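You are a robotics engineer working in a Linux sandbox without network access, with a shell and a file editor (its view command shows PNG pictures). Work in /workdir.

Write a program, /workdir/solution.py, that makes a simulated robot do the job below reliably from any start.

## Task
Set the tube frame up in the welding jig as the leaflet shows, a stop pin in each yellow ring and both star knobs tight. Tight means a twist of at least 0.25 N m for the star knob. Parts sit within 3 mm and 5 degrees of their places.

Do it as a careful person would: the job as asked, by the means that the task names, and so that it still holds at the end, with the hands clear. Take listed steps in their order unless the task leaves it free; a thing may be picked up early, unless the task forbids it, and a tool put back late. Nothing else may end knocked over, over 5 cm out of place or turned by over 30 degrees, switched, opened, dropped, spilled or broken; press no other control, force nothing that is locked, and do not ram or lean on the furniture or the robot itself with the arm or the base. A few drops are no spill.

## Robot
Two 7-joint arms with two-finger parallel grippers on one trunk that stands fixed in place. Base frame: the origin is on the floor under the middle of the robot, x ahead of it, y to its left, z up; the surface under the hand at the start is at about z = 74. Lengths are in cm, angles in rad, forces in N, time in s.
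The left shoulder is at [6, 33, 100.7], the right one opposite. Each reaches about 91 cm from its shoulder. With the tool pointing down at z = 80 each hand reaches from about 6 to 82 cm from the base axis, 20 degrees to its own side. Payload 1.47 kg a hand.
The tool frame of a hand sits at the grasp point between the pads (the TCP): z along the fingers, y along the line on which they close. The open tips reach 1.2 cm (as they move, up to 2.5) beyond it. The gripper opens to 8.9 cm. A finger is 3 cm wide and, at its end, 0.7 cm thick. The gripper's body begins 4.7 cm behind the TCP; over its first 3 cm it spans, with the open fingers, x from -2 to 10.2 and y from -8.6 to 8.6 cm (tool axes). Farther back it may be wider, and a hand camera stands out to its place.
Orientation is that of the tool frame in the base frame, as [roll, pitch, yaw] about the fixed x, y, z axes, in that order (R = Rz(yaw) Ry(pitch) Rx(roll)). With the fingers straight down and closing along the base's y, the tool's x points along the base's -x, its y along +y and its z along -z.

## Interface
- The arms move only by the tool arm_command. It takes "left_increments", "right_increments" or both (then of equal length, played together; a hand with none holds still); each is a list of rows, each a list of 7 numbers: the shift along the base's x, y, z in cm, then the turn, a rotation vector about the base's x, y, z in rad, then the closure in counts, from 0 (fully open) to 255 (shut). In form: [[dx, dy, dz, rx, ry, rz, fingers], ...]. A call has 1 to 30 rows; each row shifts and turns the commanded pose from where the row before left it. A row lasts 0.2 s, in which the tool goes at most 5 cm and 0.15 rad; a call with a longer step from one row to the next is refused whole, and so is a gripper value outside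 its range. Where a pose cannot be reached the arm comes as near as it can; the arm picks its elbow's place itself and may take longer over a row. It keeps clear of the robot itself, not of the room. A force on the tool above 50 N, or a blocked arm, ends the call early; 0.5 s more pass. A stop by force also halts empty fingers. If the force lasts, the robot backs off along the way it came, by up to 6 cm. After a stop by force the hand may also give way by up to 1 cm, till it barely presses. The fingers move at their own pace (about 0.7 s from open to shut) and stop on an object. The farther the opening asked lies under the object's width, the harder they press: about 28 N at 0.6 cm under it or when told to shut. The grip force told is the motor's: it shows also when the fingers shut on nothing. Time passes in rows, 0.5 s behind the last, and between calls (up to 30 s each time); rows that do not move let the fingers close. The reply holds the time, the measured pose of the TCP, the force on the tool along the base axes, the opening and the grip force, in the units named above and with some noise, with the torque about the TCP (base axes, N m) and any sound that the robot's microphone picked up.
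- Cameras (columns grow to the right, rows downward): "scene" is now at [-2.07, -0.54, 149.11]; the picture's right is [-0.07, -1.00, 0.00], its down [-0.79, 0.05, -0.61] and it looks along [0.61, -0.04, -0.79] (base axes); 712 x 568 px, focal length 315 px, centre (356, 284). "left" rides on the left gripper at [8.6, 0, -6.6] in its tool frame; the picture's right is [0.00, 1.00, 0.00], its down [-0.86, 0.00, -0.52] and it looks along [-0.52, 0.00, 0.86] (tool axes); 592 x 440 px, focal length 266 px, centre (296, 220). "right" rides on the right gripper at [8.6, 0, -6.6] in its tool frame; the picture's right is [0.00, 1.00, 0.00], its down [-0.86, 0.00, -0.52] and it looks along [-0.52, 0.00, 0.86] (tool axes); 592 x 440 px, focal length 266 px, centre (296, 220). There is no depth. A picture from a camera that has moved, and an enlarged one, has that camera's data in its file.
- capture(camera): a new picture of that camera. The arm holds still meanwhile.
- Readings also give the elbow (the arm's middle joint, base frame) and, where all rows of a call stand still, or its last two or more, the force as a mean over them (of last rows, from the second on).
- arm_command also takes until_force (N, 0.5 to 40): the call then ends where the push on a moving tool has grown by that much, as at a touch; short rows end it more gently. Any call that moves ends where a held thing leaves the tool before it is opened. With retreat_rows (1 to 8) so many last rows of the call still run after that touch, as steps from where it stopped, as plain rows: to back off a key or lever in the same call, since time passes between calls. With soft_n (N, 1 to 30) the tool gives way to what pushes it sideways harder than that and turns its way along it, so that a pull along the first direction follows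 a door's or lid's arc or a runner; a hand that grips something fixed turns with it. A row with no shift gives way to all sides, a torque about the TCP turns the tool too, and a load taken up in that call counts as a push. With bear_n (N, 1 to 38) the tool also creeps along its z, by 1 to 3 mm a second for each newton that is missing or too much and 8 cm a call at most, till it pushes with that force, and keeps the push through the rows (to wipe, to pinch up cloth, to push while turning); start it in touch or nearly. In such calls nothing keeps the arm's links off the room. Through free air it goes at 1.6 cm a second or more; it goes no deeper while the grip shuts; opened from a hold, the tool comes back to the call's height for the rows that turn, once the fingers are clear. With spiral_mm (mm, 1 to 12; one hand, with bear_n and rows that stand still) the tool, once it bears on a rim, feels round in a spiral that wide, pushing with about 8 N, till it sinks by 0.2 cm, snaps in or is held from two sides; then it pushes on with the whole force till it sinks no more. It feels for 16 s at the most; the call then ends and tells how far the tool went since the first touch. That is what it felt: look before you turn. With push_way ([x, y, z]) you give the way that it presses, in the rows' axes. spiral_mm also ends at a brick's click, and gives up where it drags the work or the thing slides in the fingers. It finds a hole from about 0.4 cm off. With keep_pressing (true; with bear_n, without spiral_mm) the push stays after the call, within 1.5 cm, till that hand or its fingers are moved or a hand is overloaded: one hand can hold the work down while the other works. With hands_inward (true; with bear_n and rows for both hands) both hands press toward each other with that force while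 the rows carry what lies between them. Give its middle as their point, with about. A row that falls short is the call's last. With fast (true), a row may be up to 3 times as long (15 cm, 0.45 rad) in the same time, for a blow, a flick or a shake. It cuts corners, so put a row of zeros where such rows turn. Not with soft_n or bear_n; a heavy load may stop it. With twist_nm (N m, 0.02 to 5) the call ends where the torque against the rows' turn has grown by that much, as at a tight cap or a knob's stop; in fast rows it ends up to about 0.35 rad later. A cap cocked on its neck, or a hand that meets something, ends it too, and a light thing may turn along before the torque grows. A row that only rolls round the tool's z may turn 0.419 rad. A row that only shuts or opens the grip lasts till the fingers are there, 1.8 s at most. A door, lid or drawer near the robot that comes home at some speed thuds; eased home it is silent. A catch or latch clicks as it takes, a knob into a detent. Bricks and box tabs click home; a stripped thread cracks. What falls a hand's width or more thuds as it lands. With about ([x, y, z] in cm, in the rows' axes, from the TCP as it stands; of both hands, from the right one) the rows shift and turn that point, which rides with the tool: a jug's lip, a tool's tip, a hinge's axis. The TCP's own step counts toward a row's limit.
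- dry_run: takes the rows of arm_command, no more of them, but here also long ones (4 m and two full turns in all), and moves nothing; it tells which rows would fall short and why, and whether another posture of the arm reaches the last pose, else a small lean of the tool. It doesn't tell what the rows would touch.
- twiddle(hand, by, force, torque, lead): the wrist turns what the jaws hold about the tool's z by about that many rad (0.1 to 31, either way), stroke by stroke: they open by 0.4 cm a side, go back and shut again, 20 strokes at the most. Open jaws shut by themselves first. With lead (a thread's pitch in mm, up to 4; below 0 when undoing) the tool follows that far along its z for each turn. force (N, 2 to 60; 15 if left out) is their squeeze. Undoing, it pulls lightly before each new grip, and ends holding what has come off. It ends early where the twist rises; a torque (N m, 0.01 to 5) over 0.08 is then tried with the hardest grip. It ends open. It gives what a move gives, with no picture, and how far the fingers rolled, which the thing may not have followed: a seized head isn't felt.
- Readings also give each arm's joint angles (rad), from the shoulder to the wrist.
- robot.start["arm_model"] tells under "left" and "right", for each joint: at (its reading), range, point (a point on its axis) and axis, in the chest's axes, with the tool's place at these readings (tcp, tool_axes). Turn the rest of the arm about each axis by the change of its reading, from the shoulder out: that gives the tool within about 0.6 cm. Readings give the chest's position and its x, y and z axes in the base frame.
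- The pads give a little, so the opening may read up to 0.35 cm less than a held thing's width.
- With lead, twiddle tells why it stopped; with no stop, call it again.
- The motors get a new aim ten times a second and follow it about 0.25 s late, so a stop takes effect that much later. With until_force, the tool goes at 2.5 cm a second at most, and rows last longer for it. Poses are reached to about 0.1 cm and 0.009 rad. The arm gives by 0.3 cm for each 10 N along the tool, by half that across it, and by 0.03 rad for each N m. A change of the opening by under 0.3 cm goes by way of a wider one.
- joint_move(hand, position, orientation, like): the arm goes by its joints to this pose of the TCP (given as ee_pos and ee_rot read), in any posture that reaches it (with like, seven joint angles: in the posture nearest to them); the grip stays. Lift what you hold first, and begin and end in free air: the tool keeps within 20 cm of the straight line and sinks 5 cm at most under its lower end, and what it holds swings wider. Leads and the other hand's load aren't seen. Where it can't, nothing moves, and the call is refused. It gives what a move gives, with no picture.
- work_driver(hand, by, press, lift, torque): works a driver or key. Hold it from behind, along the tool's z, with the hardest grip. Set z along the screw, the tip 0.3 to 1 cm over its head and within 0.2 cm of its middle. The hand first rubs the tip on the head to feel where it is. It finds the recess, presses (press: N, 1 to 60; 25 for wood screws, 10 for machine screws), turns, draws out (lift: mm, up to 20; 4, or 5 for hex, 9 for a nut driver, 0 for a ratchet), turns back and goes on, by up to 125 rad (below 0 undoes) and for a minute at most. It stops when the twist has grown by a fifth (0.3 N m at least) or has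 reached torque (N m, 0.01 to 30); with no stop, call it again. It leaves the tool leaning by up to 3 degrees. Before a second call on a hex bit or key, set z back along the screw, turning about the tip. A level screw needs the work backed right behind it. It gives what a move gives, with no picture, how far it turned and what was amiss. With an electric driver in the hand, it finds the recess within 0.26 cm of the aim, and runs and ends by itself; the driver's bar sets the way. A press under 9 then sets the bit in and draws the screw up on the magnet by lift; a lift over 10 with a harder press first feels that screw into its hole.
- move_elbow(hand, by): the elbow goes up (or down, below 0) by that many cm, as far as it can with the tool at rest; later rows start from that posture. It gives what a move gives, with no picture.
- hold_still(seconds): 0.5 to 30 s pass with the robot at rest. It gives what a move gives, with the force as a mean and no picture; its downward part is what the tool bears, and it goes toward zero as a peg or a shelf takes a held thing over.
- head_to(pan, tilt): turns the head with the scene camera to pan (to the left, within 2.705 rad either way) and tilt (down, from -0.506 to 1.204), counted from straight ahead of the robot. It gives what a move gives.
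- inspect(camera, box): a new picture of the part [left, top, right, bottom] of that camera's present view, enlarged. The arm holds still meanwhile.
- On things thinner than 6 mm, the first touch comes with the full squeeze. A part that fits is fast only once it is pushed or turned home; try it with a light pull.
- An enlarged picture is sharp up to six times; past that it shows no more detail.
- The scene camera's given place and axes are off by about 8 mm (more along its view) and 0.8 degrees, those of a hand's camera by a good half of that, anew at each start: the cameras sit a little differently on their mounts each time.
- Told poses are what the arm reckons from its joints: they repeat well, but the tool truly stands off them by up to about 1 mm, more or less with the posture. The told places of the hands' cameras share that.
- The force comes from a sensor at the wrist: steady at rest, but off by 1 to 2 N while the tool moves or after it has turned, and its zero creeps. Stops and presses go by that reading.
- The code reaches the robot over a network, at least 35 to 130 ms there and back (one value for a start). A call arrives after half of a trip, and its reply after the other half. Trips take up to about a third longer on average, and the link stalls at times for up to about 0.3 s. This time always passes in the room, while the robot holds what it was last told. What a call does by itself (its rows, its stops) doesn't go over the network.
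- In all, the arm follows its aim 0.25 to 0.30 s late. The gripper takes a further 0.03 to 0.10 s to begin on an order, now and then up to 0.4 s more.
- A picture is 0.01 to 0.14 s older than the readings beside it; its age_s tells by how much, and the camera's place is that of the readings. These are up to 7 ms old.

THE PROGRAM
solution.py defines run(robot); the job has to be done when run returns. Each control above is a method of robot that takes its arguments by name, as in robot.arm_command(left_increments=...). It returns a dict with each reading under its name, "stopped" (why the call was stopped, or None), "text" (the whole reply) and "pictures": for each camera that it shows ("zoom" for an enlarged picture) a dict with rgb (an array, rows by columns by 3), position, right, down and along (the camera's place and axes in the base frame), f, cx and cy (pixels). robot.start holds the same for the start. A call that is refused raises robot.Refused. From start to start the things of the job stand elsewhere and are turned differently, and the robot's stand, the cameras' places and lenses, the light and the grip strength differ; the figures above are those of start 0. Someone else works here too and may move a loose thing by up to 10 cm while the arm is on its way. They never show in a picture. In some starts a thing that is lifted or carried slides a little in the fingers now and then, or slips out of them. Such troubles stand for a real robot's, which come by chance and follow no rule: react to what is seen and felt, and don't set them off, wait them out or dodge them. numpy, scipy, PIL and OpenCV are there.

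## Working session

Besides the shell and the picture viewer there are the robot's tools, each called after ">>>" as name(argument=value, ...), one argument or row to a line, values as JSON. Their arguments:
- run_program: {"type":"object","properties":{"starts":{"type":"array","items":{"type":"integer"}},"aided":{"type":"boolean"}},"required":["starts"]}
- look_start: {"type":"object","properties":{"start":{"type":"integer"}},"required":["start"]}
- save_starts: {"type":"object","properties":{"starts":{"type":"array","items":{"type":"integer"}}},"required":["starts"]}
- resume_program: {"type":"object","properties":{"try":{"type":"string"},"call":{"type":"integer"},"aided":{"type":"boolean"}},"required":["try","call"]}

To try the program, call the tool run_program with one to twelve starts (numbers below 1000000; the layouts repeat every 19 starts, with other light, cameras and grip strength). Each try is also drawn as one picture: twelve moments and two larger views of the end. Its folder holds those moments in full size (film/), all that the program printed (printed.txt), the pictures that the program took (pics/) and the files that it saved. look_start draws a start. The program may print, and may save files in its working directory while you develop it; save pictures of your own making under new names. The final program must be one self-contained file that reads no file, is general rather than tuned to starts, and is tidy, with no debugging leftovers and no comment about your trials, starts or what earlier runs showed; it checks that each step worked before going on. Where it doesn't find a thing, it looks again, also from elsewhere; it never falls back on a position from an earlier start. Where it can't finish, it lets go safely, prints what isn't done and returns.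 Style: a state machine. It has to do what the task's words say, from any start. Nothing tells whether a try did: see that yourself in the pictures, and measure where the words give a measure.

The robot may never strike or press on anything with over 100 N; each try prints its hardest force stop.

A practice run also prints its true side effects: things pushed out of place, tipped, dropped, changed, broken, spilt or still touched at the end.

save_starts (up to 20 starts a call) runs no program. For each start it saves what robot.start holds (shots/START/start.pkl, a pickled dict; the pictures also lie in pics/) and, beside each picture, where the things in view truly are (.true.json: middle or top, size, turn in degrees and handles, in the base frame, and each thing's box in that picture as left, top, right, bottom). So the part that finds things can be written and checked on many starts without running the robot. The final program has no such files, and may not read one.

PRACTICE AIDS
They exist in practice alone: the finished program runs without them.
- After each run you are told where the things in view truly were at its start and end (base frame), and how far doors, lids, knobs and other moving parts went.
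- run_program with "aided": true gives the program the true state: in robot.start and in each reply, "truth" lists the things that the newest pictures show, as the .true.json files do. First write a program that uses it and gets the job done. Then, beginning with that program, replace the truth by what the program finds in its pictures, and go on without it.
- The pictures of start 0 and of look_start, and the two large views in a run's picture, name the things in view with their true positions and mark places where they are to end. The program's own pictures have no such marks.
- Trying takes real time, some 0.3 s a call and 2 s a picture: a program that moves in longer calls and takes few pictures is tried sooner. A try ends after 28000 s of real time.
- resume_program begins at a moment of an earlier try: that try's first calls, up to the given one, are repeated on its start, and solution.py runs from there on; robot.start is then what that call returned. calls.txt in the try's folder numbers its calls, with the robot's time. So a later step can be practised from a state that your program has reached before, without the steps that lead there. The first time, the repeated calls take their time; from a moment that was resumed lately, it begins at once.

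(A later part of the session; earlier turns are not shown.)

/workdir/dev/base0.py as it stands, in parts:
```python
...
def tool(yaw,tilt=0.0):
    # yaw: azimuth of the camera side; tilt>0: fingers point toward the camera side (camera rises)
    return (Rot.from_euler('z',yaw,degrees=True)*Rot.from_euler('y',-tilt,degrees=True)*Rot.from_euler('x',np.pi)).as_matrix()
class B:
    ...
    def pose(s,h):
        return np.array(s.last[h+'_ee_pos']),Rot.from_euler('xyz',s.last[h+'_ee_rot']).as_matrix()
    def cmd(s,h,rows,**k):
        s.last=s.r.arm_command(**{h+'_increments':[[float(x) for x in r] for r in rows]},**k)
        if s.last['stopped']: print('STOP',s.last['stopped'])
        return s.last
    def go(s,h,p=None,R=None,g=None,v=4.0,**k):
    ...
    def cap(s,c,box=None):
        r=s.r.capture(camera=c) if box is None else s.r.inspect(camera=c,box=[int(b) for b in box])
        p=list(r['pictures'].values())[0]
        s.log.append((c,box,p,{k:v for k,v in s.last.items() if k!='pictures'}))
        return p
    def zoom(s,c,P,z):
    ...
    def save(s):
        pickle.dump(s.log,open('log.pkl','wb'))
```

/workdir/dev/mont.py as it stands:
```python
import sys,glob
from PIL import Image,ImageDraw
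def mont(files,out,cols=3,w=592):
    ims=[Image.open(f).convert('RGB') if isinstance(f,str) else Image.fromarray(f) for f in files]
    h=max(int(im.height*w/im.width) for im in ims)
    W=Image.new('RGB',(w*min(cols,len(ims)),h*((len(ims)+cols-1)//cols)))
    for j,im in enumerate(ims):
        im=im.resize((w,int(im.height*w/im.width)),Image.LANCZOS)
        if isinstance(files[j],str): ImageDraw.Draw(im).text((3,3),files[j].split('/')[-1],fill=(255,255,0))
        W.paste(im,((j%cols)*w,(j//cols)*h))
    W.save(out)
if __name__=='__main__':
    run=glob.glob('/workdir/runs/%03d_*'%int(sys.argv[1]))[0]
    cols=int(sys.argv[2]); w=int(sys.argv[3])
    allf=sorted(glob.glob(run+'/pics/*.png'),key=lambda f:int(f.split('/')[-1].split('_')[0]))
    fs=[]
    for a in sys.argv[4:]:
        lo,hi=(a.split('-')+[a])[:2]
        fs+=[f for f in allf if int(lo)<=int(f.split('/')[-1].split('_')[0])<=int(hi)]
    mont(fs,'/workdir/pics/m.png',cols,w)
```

View /workdir/pics/m.png

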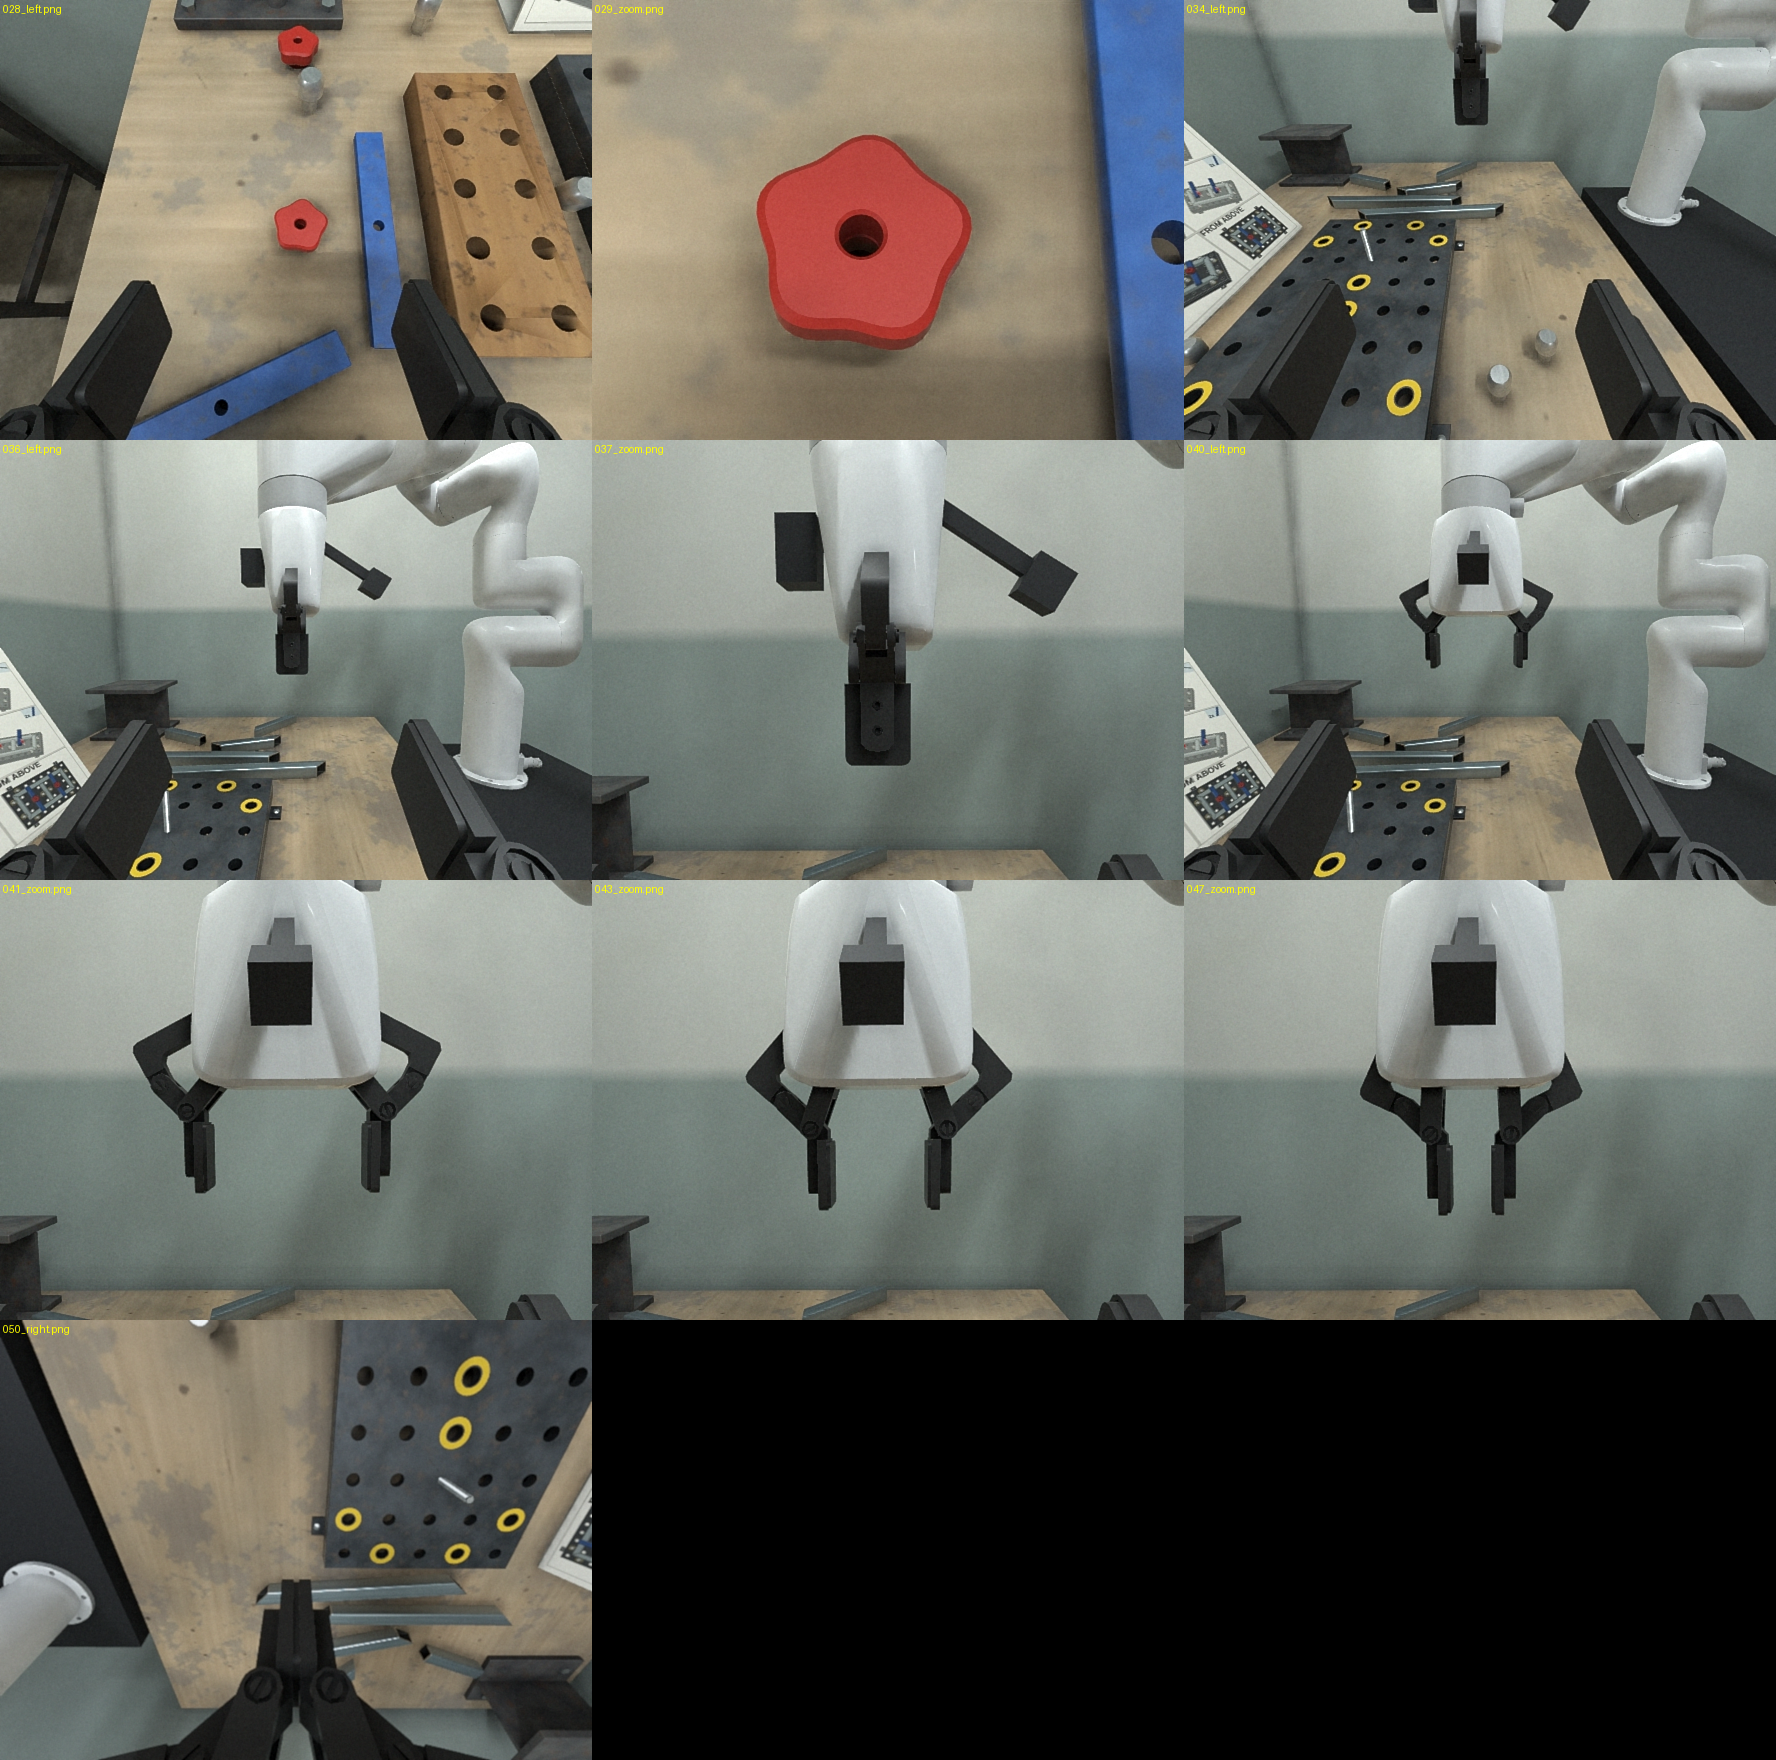

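```bash
cd /workdir && cat > dev/cal0.py <<'E'
import pickle,numpy as np,cv2,sys
from scipy.spatial.transform import Rotation as Rot
from scipy.optimize import least_squares
from scipy.ndimage import map_coordinates
np.set_printoptions(precision=3,suppress=True,linewidth=160)
RINGS=np.array([(-10,12.5),(-10,-12.5),(10,12.5),(10,-12.5),(-5,17.5),(5,17.5),(-5,-17.5),(5,-17.5),(0,2.5),(0,-2.5)])
class V:
    def __init__(s,p,d=np.zeros(10)):
        s.p=p;s.rgb=p['rgb'];M=np.array([p['right'],p['down'],p['along']]);u,_,v=np.linalg.svd(M);M=u@v
        s.C=p['position']+d[:3]@M; s.M=Rot.from_rotvec(d[3:6]).as_matrix()@M; s.f=p['f'];s.c=np.array([p['cx'],p['cy']])-.5;s.d=d
    def proj(s,P):
        q=(np.asarray(P)-s.C)@s.M.T;n=q[...,:2]/q[...,2:];r2=(n**2).sum(-1,keepdims=True)
        return (n*(1+s.d[6]+s.d[7]*r2)+s.d[8:10])*s.f+s.c
    def ray(s,uv):
        m=(np.asarray(uv,float)-s.c)/s.f-s.d[8:10];n=m
        for i in range(8): n=m/(1+s.d[6]+s.d[7]*(n**2).sum(-1,keepdims=True))
        return np.concatenate([n,np.ones_like(n[...,:1])],-1)@s.M
    def plane(s,uv,z,ax=2):
        r=s.ray(uv);return s.C+r*((z-s.C[ax])/r[...,ax:ax+1])
def circ(P):
    A=np.c_[2*P[:,:2],np.ones(len(P))];x=np.linalg.lstsq(A,(P[:,:2]**2).sum(1),rcond=None)[0];r=np.sqrt(x[2]+x[0]**2+x[1]**2)
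    return x[:2],r,np.std(np.linalg.norm(P[:,:2]-x[:2],axis=1))
def rings(v,z):
    hsv=cv2.cvtColor(v.rgb,cv2.COLOR_RGB2HSV);m=((hsv[...,0]>18)&(hsv[...,0]<36)&(hsv[...,1]>130)&(hsv[...,2]>70)).astype(np.uint8)
    g=v.rgb[...,0].astype(float);out=[]
    for c in cv2.findContours(m,cv2.RETR_EXTERNAL,cv2.CHAIN_APPROX_NONE)[0]:
        if len(c)<20: continue
        c0,r,e=circ(v.plane(c[:,0],z))
        if not(1.2<r<1.9 and e<.07): continue
        a=np.linspace(0,2*np.pi,48,endpoint=False);D=np.c_[np.cos(a),np.sin(a),0*a];rr=np.linspace(1.3,1.95,40)
        uv=v.proj(np.r_[c0,z]+D[:,None]*rr[None,:,None])
        if uv.min()<0 or (uv.max((0,1))>np.array(g.shape[::-1])-1).any(): continue
        pr=map_coordinates(g,[uv[...,1],uv[...,0]],order=1);hi=pr[:,:4].mean(1,keepdims=True);lo=pr[:,-4:].mean(1,keepdims=True)
        e=rr[0]+((pr-lo)/(hi-lo)).mean(1)*(rr[-1]-rr[0])
        c0,r,e=circ(c0+D[:,:2]*e[:,None])
        if e<.03: out.append((c0,r,v.proj(np.r_[c0,z])))
    return out
def pl(x):
    c,s=np.cos(x[3]),np.sin(x[3]);return np.c_[RINGS*(1+x[4])@np.array([[c,s],[-s,c]])+x[:2],np.full(10,x[2])]
if __name__=='__main__':
  L=pickle.load(open('runs/005_start0/log.pkl','rb'))
  x=np.array([61.5,-5,77,0,0.]);d=np.zeros(10)
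  for it in range(2):
    obs=[]
    for c,box,p,st in L[:12]:
        if c!='left' or box: continue
        R=rings(V(p,d),x[2])
        for c0,r,uv in R:
            k=np.argmin(np.linalg.norm(pl(x)[:,:2]-c0,axis=1));obs.append((p,k,uv,r))
    print(len(obs),np.mean([o[3] for o in obs]))
    for free in ([0,0,0,0,0],[1,0,0,0,0],[1,1,0,0,1],[1,1,1,1,0],[1,1,0,0,0]):
        w=np.r_[[.3]*3,[15]*3,[1 if f else 1e5 for f in free[:4]]]
        def res(t): return np.r_[np.concatenate([V(p,t[5:]).proj(pl(t)[k])-uv for p,k,uv,r in obs]),t[5:]*w,t[4]*(1 if free[4] else 1e5)]
        s=least_squares(res,np.r_[x,d]);print(free,s.x[:5],s.x[5:8],s.x[8:]*100,'rms',np.sqrt(np.mean(s.fun**2)))
    x=s.x[:5];d=s.x[5:]
  pickle.dump((x,d),open('dev/cal5.pkl','wb'))
E
python3 dev/cal0.py
```

```text
43 1.6377137407628197
[0, 0, 0, 0, 0] [61.51  -5.327 77.18   0.002  0.   ] [ 0.593 -0.02   0.968] [ 0.24  -0.053 -0.303 -0.     0.    -0.    -0.   ] rms 0.2512643846516945
[1, 0, 0, 0, 0] [61.51  -5.328 77.181  0.002  0.   ] [ 0.595 -0.02   0.992] [ 0.238 -0.048 -0.3   -0.098  0.    -0.    -0.   ] rms 0.2510750296254852
[1, 1, 0, 0, 1] [61.52  -5.347 77.173  0.001  0.003] [0.549 0.028 0.896] [ 0.104 -0.206 -0.325 -0.107  0.427 -0.    -0.   ] rms 0.20383629173834208
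[1, 1, 1, 1, 0] [61.509 -5.325 77.182  0.002  0.   ] [ 0.502 -0.049  0.975] [ 0.016 -0.128 -0.29  -0.139  0.35  -0.281 -0.358] rms 0.22650676962766272
[1, 1, 0, 0, 0] [61.511 -5.326 77.182  0.002  0.   ] [0.558 0.021 0.916] [ 0.099 -0.182 -0.285  0.025  0.414 -0.    -0.   ] rms 0.2377891822148095
45 1.5703522074849317
[0, 0, 0, 0, 0] [61.51  -5.327 77.18   0.002  0.   ] [ 0.598 -0.024  0.968] [ 0.252 -0.038 -0.282 -0.     0.    -0.    -0.   ] rms 0.24881939336277037
[1, 0, 0, 0, 0] [61.511 -5.328 77.181  0.002  0.   ] [ 0.6   -0.024  1.004] [ 0.249 -0.032 -0.279 -0.153  0.    -0.    -0.   ] rms 0.24831892520249485
[1, 1, 0, 0, 1] [61.52  -5.347 77.172  0.001  0.003] [0.549 0.028 0.889] [ 0.1   -0.208 -0.319 -0.08   0.431 -0.    -0.   ] rms 0.200386688928634
[1, 1, 1, 1, 0] [61.511 -5.325 77.179  0.002  0.   ] [ 0.501 -0.056  0.968] [ 0.036 -0.121 -0.282 -0.085  0.304 -0.288 -0.351] rms 0.2234810090509627
[1, 1, 0, 0, 0] [61.512 -5.326 77.179  0.002  0.   ] [0.56  0.013 0.911] [ 0.119 -0.175 -0.272  0.064  0.386 -0.    -0.   ] rms 0.23500032430883774
```

```bash
cd /workdir && cat > dev/meas.py <<'E'
import sys;sys.path.insert(0,'/workdir/dev')
from cal0 import *
from mont import mont
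def ortho(v,o,a,b,ra,rb,step=1,n=600,gain=1):
    s=n/(ra[1]-ra[0]);A=ra[0]+np.arange(n)/s;Bv=rb[0]+np.arange(int((rb[1]-rb[0])*s))/s
    P=np.array(o)+A[None,:,None]*np.array(a)+Bv[:,None,None]*np.array(b);uv=(v.proj if hasattr(v,'proj') else v.project)(P).astype(np.float32)
    im=cv2.remap(v.rgb,uv[...,0],uv[...,1],cv2.INTER_CUBIC);im=(255*(im/255.)**(1/gain)).astype(np.uint8);ov=im.copy()
    for t in np.arange(np.ceil(ra[0]/step)*step,ra[1],step):
        x=int(round((t-ra[0])*s));cv2.line(ov,(x,0),(x,9999),(0,255,0),1)
    for t in np.arange(np.ceil(rb[0]/step)*step,rb[1],step):
        y=int(round((t-rb[0])*s));cv2.line(ov,(0,y),(9999,y),(0,255,0),1)
    im=cv2.addWeighted(im,.75,ov,.25,0)
    for t in np.arange(np.ceil(ra[0]/step)*step,ra[1],step): cv2.putText(im,'%g'%round(t,2),(int((t-ra[0])*s)+1,11),0,.38,(255,0,255),1)
    for t in np.arange(np.ceil(rb[0]/step)*step,rb[1],step): cv2.putText(im,'%g'%round(t,2),(1,int((t-rb[0])*s)-1),0,.38,(255,0,255),1)
    return im
if __name__=='__main__':
    L=pickle.load(open('runs/005_start0/log.pkl','rb'));x,d=pickle.load(open('dev/cal5.pkl','rb'))
    vs=[V(l[2],d) for l in L]
    ims=[ortho(vs[11],[51.4,16.6,75.2],[0,-1,0],[-1,0,0],(-3,3),(-3,3),.5),
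     ortho(vs[8],[42.5,5.5,78.1],[0,-1,0],[-1,0,0],(-3,3),(-2,4),.5),
     ortho(vs[10],[61.5,2.18,77.2],[0,-1,0],[0,0,-1],(-5,5),(-9,1),1),
     ortho(vs[16],[45,-12,100],[-1,0,0],[0,0,-1],(-8,13),(-17,4),1,gain=1.5),
     ortho(vs[18],[45,-12,100],[-1,0,0],[0,0,-1],(-10,10),(-16,4),1,gain=1.5),
     ortho(vs[20],[45,-12,100],[-1,0,0],[0,0,-1],(-10,10),(-16,4),1,gain=1.5)]
    mont(ims,'pics/m.png',3,600)
E
python3 dev/meas.py
```

```text
(no output)
```

View /workdir/pics/m.png

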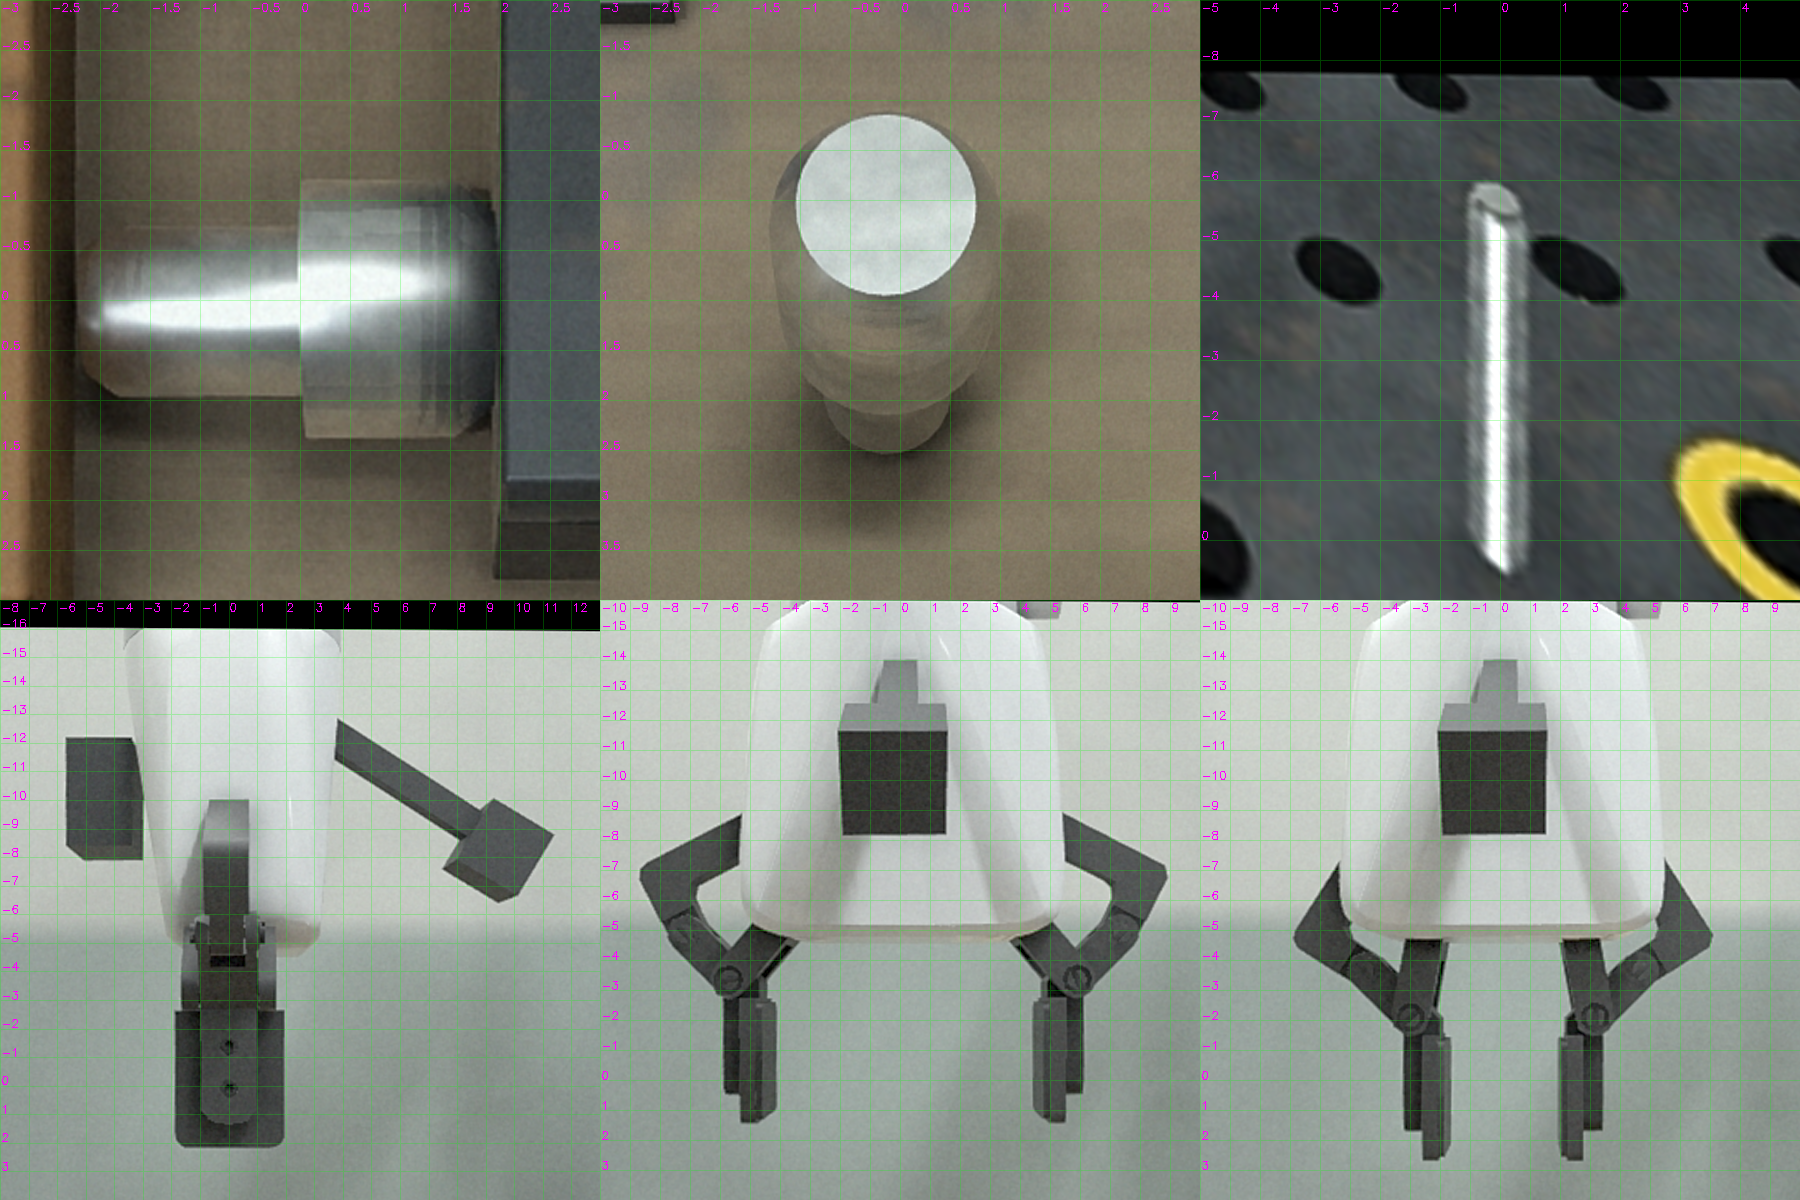

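```bash
cd /workdir && cat dev/base0.py - > solution.py <<'E'
def brief(r,h):
    skip=('joint','elbow','chest','head','ee_rot','left' if h=='right' else 'right')
    print('   |',' | '.join(l for l in r['text'].split('\n') if not any(k in l for k in skip)))
def run(robot):
    t0=time.time()
    b=B(robot);h='left'
    b.go('right',[32,-45,105])
    b.go(h,[40,15,95],tool(270))
    cx,cy=61.51,-5.33
    for (p,ring,off,tilt) in [((42.5,5.6),(-10,12.5),(0,0),0),((37.1,14.7),(-5,17.5),(0.15,0),0),((37.8,24.4),(0,2.5),(0,.3),0),((36.9,1.5),(5,17.5),(0.1,0),35)]:
        R=tool(270 if not tilt else 340,tilt)
        o=-R[:,2]*(1.8 if not tilt else 2.5)+R[:,0]*(0 if not tilt else 0.5)
        g=np.array([*p,77.1])+o
        b.go(h,g+[0,0,8],R,g=140)
        b.go(h,g,v=2)
        b.go(h,g=255); brief(b.last,h)
        b.go(h,g+[0,0,12])
        b.zoom(h,g+[0,0,11]-o,3)
        t=np.array([cx+ring[0]+off[0],cy+ring[1]+off[1],78.2])+o
        b.go(h,t+[0,0,11])
        b.go(h,t+[0,0,2.6])
        b.go(h,t+[0,0,2.6])
        b.zoom(h,t-o+[0,0,.5],2.5)
        b.go(h,t+[0,0,-.3],v=.3,until_force=10); brief(b.last,h)
        if b.pose(h)[0][2]>t[2]+.3:
            b.cmd(h,[[0,0,0,0,0,0,255]]*5,bear_n=15,spiral_mm=5,push_way=[0,0,-1]); brief(b.last,h)
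        b.go(h,g=160); brief(b.last,h)
        b.go(h,t+[0,0,11])
        b.zoom(h,t-o,3)
    b.save()
    print(time.time()-t0)
E
```

```text
(no output)
```

>>> run_program(
  starts=[0],
  aided=true,
)

```text
start 0: the program ran to its end; ended at 80 s after 56 calls; force stops 0; side effects: none; picture: runs/006_start0/film.png
truly, at the start (base frame, cm): stop pin middle [42.5, 5.5, 76.0], turned 10.0 degrees; stop pin middle [37.1, 14.6, 76.0], turned -99.0 degrees; stop pin middle [70.5, 38.0, 76.0], turned -51.0 degrees; stop pin middle [37.8, 24.3, 76.0], turned -113.0 degrees; stop pin middle [59.5, 17.4, 76.0], turned 120.0 degrees; stop pin middle [88.6, 20.1, 76.0], turned 47.0 degrees; stop pin middle [36.9, 1.4, 76.0], turned -2.0 degrees; stop pin middle [51.4, 16.6, 75.2], turned -180.0 degrees; stop pin middle [81.4, 25.4, 76.0], turned -40.0 degrees; stop pin middle [76.1, 2.1, 76.0], turned 140.0 degrees; long mitred tube middle [54.8, -30.9, 75.2], turned 4.0 degrees; short mitred tube middle [56.9, -43.5, 75.2], turned 16.0 degrees; clamp bar middle [57.5, 32.5, 74.6], turned -90.0 degrees; long mitred tube middle [64.6, -36.4, 75.2], turned 0.0 degrees; short mitred tube middle [51.6, -56.7, 75.2], turned -130.0 degrees; clamp bar middle [44.7, 44.3, 74.6], turned -157.0 degrees
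truly, at the end (base frame, cm): stop pin middle [44.3, 12.7, 75.2], turned -14.0 degrees; stop pin middle [56.5, 12.0, 77.0], turned -99.0 degrees; stop pin middle [70.5, 38.0, 76.0], turned -51.0 degrees; stop pin middle [61.5, -2.9, 77.0], turned -107.0 degrees; stop pin middle [59.5, 17.4, 76.0], turned 120.0 degrees; stop pin middle [88.6, 20.1, 76.0], turned 47.0 degrees; stop pin middle [66.5, 12.0, 77.0], turned -3.0 degrees; stop pin middle [51.4, 16.6, 75.2], turned -180.0 degrees; stop pin middle [81.4, 25.4, 76.0], turned -40.0 degrees; stop pin middle [76.1, 2.1, 76.0], turned 140.0 degrees; long mitred tube middle [54.8, -30.9, 75.2], turned 4.0 degrees; short mitred tube middle [56.9, -43.5, 75.2], turned 16.0 degrees; clamp bar middle [57.5, 32.5, 74.6], turned -90.0 degrees; long mitred tube middle [64.6, -36.4, 75.2], turned 0.0 degrees; short mitred tube middle [51.6, -56.7, 75.2], turned -130.0 degrees; clamp bar middle [44.7, 44.3, 74.6], turned -157.0 degrees
 | left_ee_pos: [61.58, -3.06, 80.86] | left_ft_force: [0.0, -0.1, 0.2] | left_mean force: [0.17, 0.04, 0.32] | left_torque: [0.01, 0.0, 0.0] | left_width: 3.27 | left_gripper_force: 0.0
left t 62.9 at [61.49 -2.55 90.99] err [-0.02 -0.02 -0.01] [0. 0. 0.] F [-0.8, 0.0, -0.5] w 3.27 0.0 q [ 1.    0.84 -0.75  1.17  0.56  1.32 -1.27]
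left t 65.8 at [35.97  1.88 87.44] err [0.03 0.03 0.01] [0.003 0.003 0.001] F [-0.2, -0.1, 0.0] w 3.99 0.0 q [ 2.8   0.5  -1.7   2.72  0.81  0.08  0.05]
left t 67.4 at [35.91  1.79 79.44] err [-0.03 -0.06  0.01] [ 0.002 -0.001 -0.001] F [0.1, 0.1, 0.6] w 3.99 0.1 q [ 2.    0.37 -0.87  2.73  0.61 -0.3   0.24]
left t 68.7 at [35.88  1.77 79.47] err [-0.03 -0.02  0.03] [-0.002  0.001 -0.001] F [0.1, 0.3, 0.5] w 2.41 27.3 q [ 2.    0.37 -0.87  2.73  0.61 -0.3   0.24]
   | clock: 68.7 | left_ee_pos: [35.88, 1.77, 79.47] | left_ft_force: [0.1, 0.3, 0.5] | left_mean force: [0.09, 0.18, 0.39] | left_torque: [-0.05, 0.04, 0.01] | left_width: 2.41 | left_gripper_force: 27.3
left t 69.9 at [35.93  1.86 91.39] err [-0.01  0.01 -0.04] [-0.002  0.001 -0.001] F [-0.5, 0.1, -1.1] w 2.41 27.9 q [ 2.92  0.66 -1.88  2.69  0.85  0.29  0.  ]
left t 72.2 at [65.63 12.45 91.68] err [-0.02 -0.07  0.15] [ 0.002 -0.001  0.001] F [-0.1, -0.5, -1.2] w 2.41 28.6 q [ 1.03  0.4  -0.69  2.03  0.8   0.26 -0.62]
left t 73.5 at [65.71 12.57 83.09] err [ 0.06  0.05 -0.04] [ 0.002 -0.001  0.003] F [0.0, 0.1, -1.6] w 2.41 28.2 q [ 0.77  0.54 -0.36  1.98  1.15  0.09 -0.96]
left t 74.3 at [65.65 12.54 83.04] err [ 0.    0.02 -0.09] [ 0.     0.001 -0.002] F [0.0, 0.0, -0.8] w 2.41 27.9 q [ 0.77  0.54 -0.36  1.99  1.16  0.09 -0.96]
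left t 77.0 at [65.52 12.49 80.47] err [-0.13 -0.03  0.24] [-0.003  0.001 -0.002] F [-5.7, 0.6, 3.4] w 2.41 28.4 q [ 0.67  0.59 -0.23  1.95  1.28  0.04 -1.1 ]
   | clock: 77.0 | left_ee_pos: [65.52, 12.49, 80.47] | left_ft_force: [-5.7, 0.6, 3.4] | left_torque: [0.0, -0.01, 0.0] | left_width: 2.41 | left_gripper_force: 28.4
left t 78.5 at [65.52 12.49 80.48] err [0.   0.   0.01] [ 0.003 -0.001  0.002] F [-0.1, 0.1, 0.1] w 3.27 0.1 q [ 0.67  0.59 -0.24  1.95  1.28  0.03 -1.1 ]
   | clock: 78.5 | left_ee_pos: [65.52, 12.49, 80.48] | left_ft_force: [-0.1, 0.1, 0.1] | left_mean force: [-0.24, 0.02, -0.02] | left_torque: [0.01, -0.01, 0.01] | left_width: 3.27 | left_gripper_force: 0.1
left t 79.7 at [65.7  12.57 91.32] err [ 0.05  0.05 -0.21] [0. 0. 0.] F [-0.1, -0.6, -0.3] w 3.27 0.0 q [ 1.    0.4  -0.65  2.03  0.79  0.25 -0.61]
96.6372218132019
```

```bash
cd /workdir && d=$(ls -d runs/* | tail -1); echo $d; grep -E '^   \||STOP' $d/printed.txt | sed 's/left_//g'; tail -1 $d/printed.txt; python3 dev/mont.py 6 3 500 1-200
```

```text
runs/006_start0
   | clock: 10.2 | ee_pos: [42.44, 5.56, 78.89] | ft_force: [-0.1, 0.4, -0.2] | mean force: [-0.13, 0.35, -0.02] | torque: [0.01, 0.01, -0.01] | width: 0.0 | gripper_force: 20.8
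   | clock: 17.9 | ee_pos: [51.57, 7.15, 79.66] | ft_force: [0.1, -0.1, 0.6] | torque: [0.03, 0.02, 0.01] | width: 0.0 | gripper_force: 21.2
   | clock: 19.1 | ee_pos: [51.57, 7.15, 79.7] | ft_force: [0.3, 0.5, 1.6] | mean force: [-0.17, 0.32, 1.43] | torque: [-0.04, 0.07, 0.02] | width: 3.27 | gripper_force: 0.1
   | clock: 24.7 | ee_pos: [37.13, 14.77, 78.94] | ft_force: [0.2, 0.1, 0.4] | mean force: [0.18, 0.1, 0.54] | torque: [-0.06, 0.04, 0.0] | width: 2.38 | gripper_force: 28.1
STOP stopped in row 6 (left hand): the force on the tool changed by as much as was asked; the commanded pose now lies on the row's line, as far along as the tool got
   | clock: 32.1 | ee_pos: [56.57, 12.16, 81.86] | ft_force: [-0.9, 0.7, -0.5] | torque: [0.02, 0.02, 0.0] | width: 2.38 | gripper_force: 27.9 | stopped in row 6 (left hand): the force on the tool changed by as much as was asked; the commanded pose now lies on the row's line, as far along as the tool got
STOP stopped in row 5 (left hand): it sank and bears again, or is held from two sides; the commanded pose is now the measured one
   | clock: 35.3 | ee_pos: [56.55, 12.26, 79.91] | ft_force: [-0.5, 0.4, 0.3] | mean force: [-2.23, 1.15, 5.84] | torque: [-0.02, -0.02, -0.01] | width: 2.38 | gripper_force: 27.7 | the left tool went since the first touch: [-0.08, 0.09, -1.95] | stopped in row 5 (left hand): it sank and bears again, or is held from two sides; the commanded pose is now the measured one
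   | clock: 36.3 | ee_pos: [56.56, 12.25, 79.91] | ft_force: [-0.3, 0.2, -0.3] | mean force: [-0.19, 0.29, -0.07] | torque: [-0.04, -0.04, 0.0] | width: 3.27 | gripper_force: 0.0
   | clock: 41.9 | ee_pos: [37.8, 24.41, 78.86] | ft_force: [0.4, 0.7, -0.1] | mean force: [0.28, 0.54, 0.18] | torque: [-0.08, 0.05, 0.0] | width: 2.41 | gripper_force: 27.5
STOP stopped in row 6 (left hand): the force on the tool changed by as much as was asked; the commanded pose now lies on the row's line, as far along as the tool got
   | clock: 49.9 | ee_pos: [61.65, -2.61, 82.08] | ft_force: [0.0, 0.0, 0.2] | torque: [0.01, 0.03, 0.0] | width: 2.41 | gripper_force: 27.8 | stopped in row 6 (left hand): the force on the tool changed by as much as was asked; the commanded pose now lies on the row's line, as far along as the tool got
STOP stopped in row 5 (left hand): it sank and bears again, or is held from two sides; the commanded pose is now the measured one
   | clock: 60.6 | ee_pos: [61.59, -3.06, 80.86] | ft_force: [0.4, 0.1, 1.0] | mean force: [-0.75, -0.04, 6.82] | torque: [-0.11, 0.06, 0.0] | width: 2.41 | gripper_force: 27.6 | the left tool went since the first touch: [-0.03, -0.51, -1.19] | stopped in row 5 (left hand): it sank and bears again, or is held from two sides; the commanded pose is now the measured one
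   | clock: 61.6 | ee_pos: [61.58, -3.06, 80.86] | ft_force: [0.0, -0.1, 0.2] | mean force: [0.17, 0.04, 0.32] | torque: [0.01, 0.0, 0.0] | width: 3.27 | gripper_force: 0.0
   | clock: 68.7 | ee_pos: [35.88, 1.77, 79.47] | ft_force: [0.1, 0.3, 0.5] | mean force: [0.09, 0.18, 0.39] | torque: [-0.05, 0.04, 0.01] | width: 2.41 | gripper_force: 27.3
   | clock: 77.0 | ee_pos: [65.52, 12.49, 80.47] | ft_force: [-5.7, 0.6, 3.4] | torque: [0.0, -0.01, 0.0] | width: 2.41 | gripper_force: 28.4
   | clock: 78.5 | ee_pos: [65.52, 12.49, 80.48] | ft_force: [-0.1, 0.1, 0.1] | mean force: [-0.24, 0.02, -0.02] | torque: [0.01, -0.01, 0.01] | width: 3.27 | gripper_force: 0.1
96.6372218132019
```

View /workdir/pics/m.png

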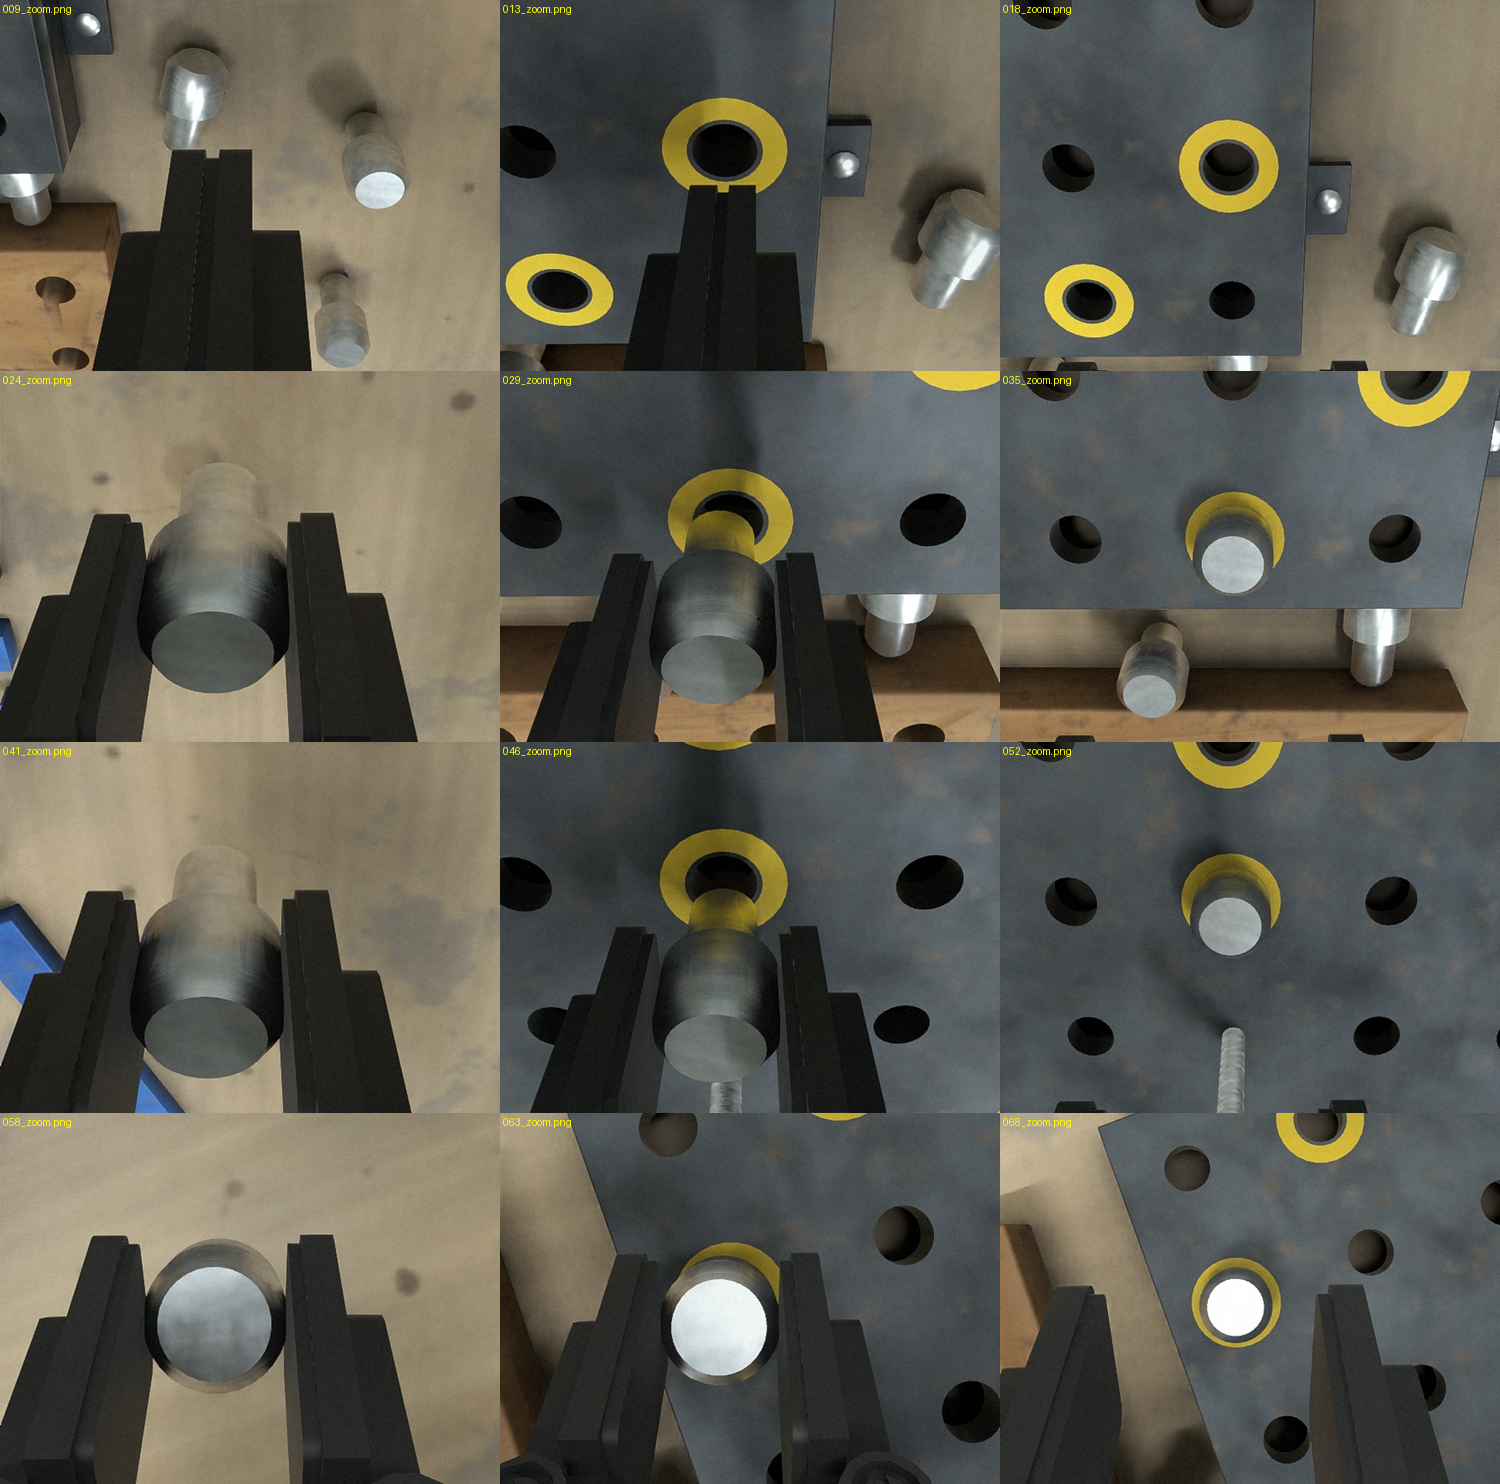

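```bash
cd /workdir && head -5 runs/006_start0/printed.txt | cut -c1-150; cat dev/base0.py - > solution.py <<'E'
def brief(r,h):
    skip=('joint','elbow','chest','head','left_' if h=='right' else 'right_')
    print('   |',' | '.join(l for l in r['text'].split('\n') if not any(l.startswith(k) or k in l[:14] for k in skip)))
def run(robot):
    t0=time.time()
    b=B(robot);h='left'
    b.go('right',[32,-45,105])
    b.go(h,[40,15,100],tool(270))
    b.go(h,[48,39,84],tool(360,80));b.cap(h);b.zoom(h,[58.3,39,75],4)
    b.go(h,[48,39,86],tool(360,85));b.zoom(h,[77,39,75],6);b.zoom(h,[88,45,80],2)
    b.go(h,[58,39,92],tool(360,50));b.cap(h);b.zoom(h,[58.3,39,75],5)
    b.go(h,[76,36,100],tool(360,55));b.cap(h)
    b.go(h,[70,36,92],tool(300,70));b.cap(h)
    b.go(h,[40,40,105],tool(330,20))
    h='right'
    b.go(h,[40,-35,100],tool(90))
    b.go(h,[55,-10,98],tool(90));b.cap(h)
    b.go(h,[52,-10,96],tool(10,30));b.cap(h)
    b.go(h,[50,-8,90],tool(0,45));b.cap(h)
    b.go(h,[58,-8,98],tool(-70,10));b.cap(h)
    b.go(h,[55,-42,98],tool(0,35));b.cap(h)
    b.zoom(h,[57,-43,75],1.7)
    b.go(h,[72,-45,100],tool(0,55));b.cap(h)
    b.go(h,[62,-43,84],tool(-25,75));b.cap(h);b.zoom(h,[70,-46.5,75],3)
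    b.go(h,[55,-35,98],tool(0,35))
    b.save()
    print(time.time()-t0)
E
```

```text
right t 3.2 at [ 32.03 -44.98 104.94] err [ 0.03  0.02 -0.06] [0. 0. 0.] F [-0.2, 0.0, -0.1] w 8.88 0.0 q [ 0.78 -1.05 -0.71  2.33 -0.61  1.71 -2.86]
left t 6.3 at [39.97 14.93 95.06] err [-0.03 -0.07  0.06] [ 0.002  0.002 -0.   ] F [-0.1, 0.3, 0.0] w 8.88 0.0 q [ 1.38 -0.39 -0.82  2.35 -0.32  1.09 
left t 7.7 at [42.55  5.71 86.84] err [ 0.05  0.11 -0.06] [-0.     0.004  0.002] F [0.2, 0.9, 0.1] w 4.03 0.1 q [ 1.51  0.14 -0.88  2.24  0.15  0.82 -
left t 9.1 at [42.46  5.59 78.92] err [-0.04 -0.01  0.02] [-0.001 -0.    -0.   ] F [0.1, 0.2, 0.6] w 4.03 0.3 q [ 1.41  0.36 -0.76  2.28  0.42  0.64 -
left t 10.2 at [42.44  5.56 78.89] err [-0.02 -0.03 -0.03] [ 0.    -0.002 -0.002] F [-0.1, 0.4, -0.2] w 0.0 20.8 q [ 1.41  0.36 -0.76  2.28  0.42  0.6
```

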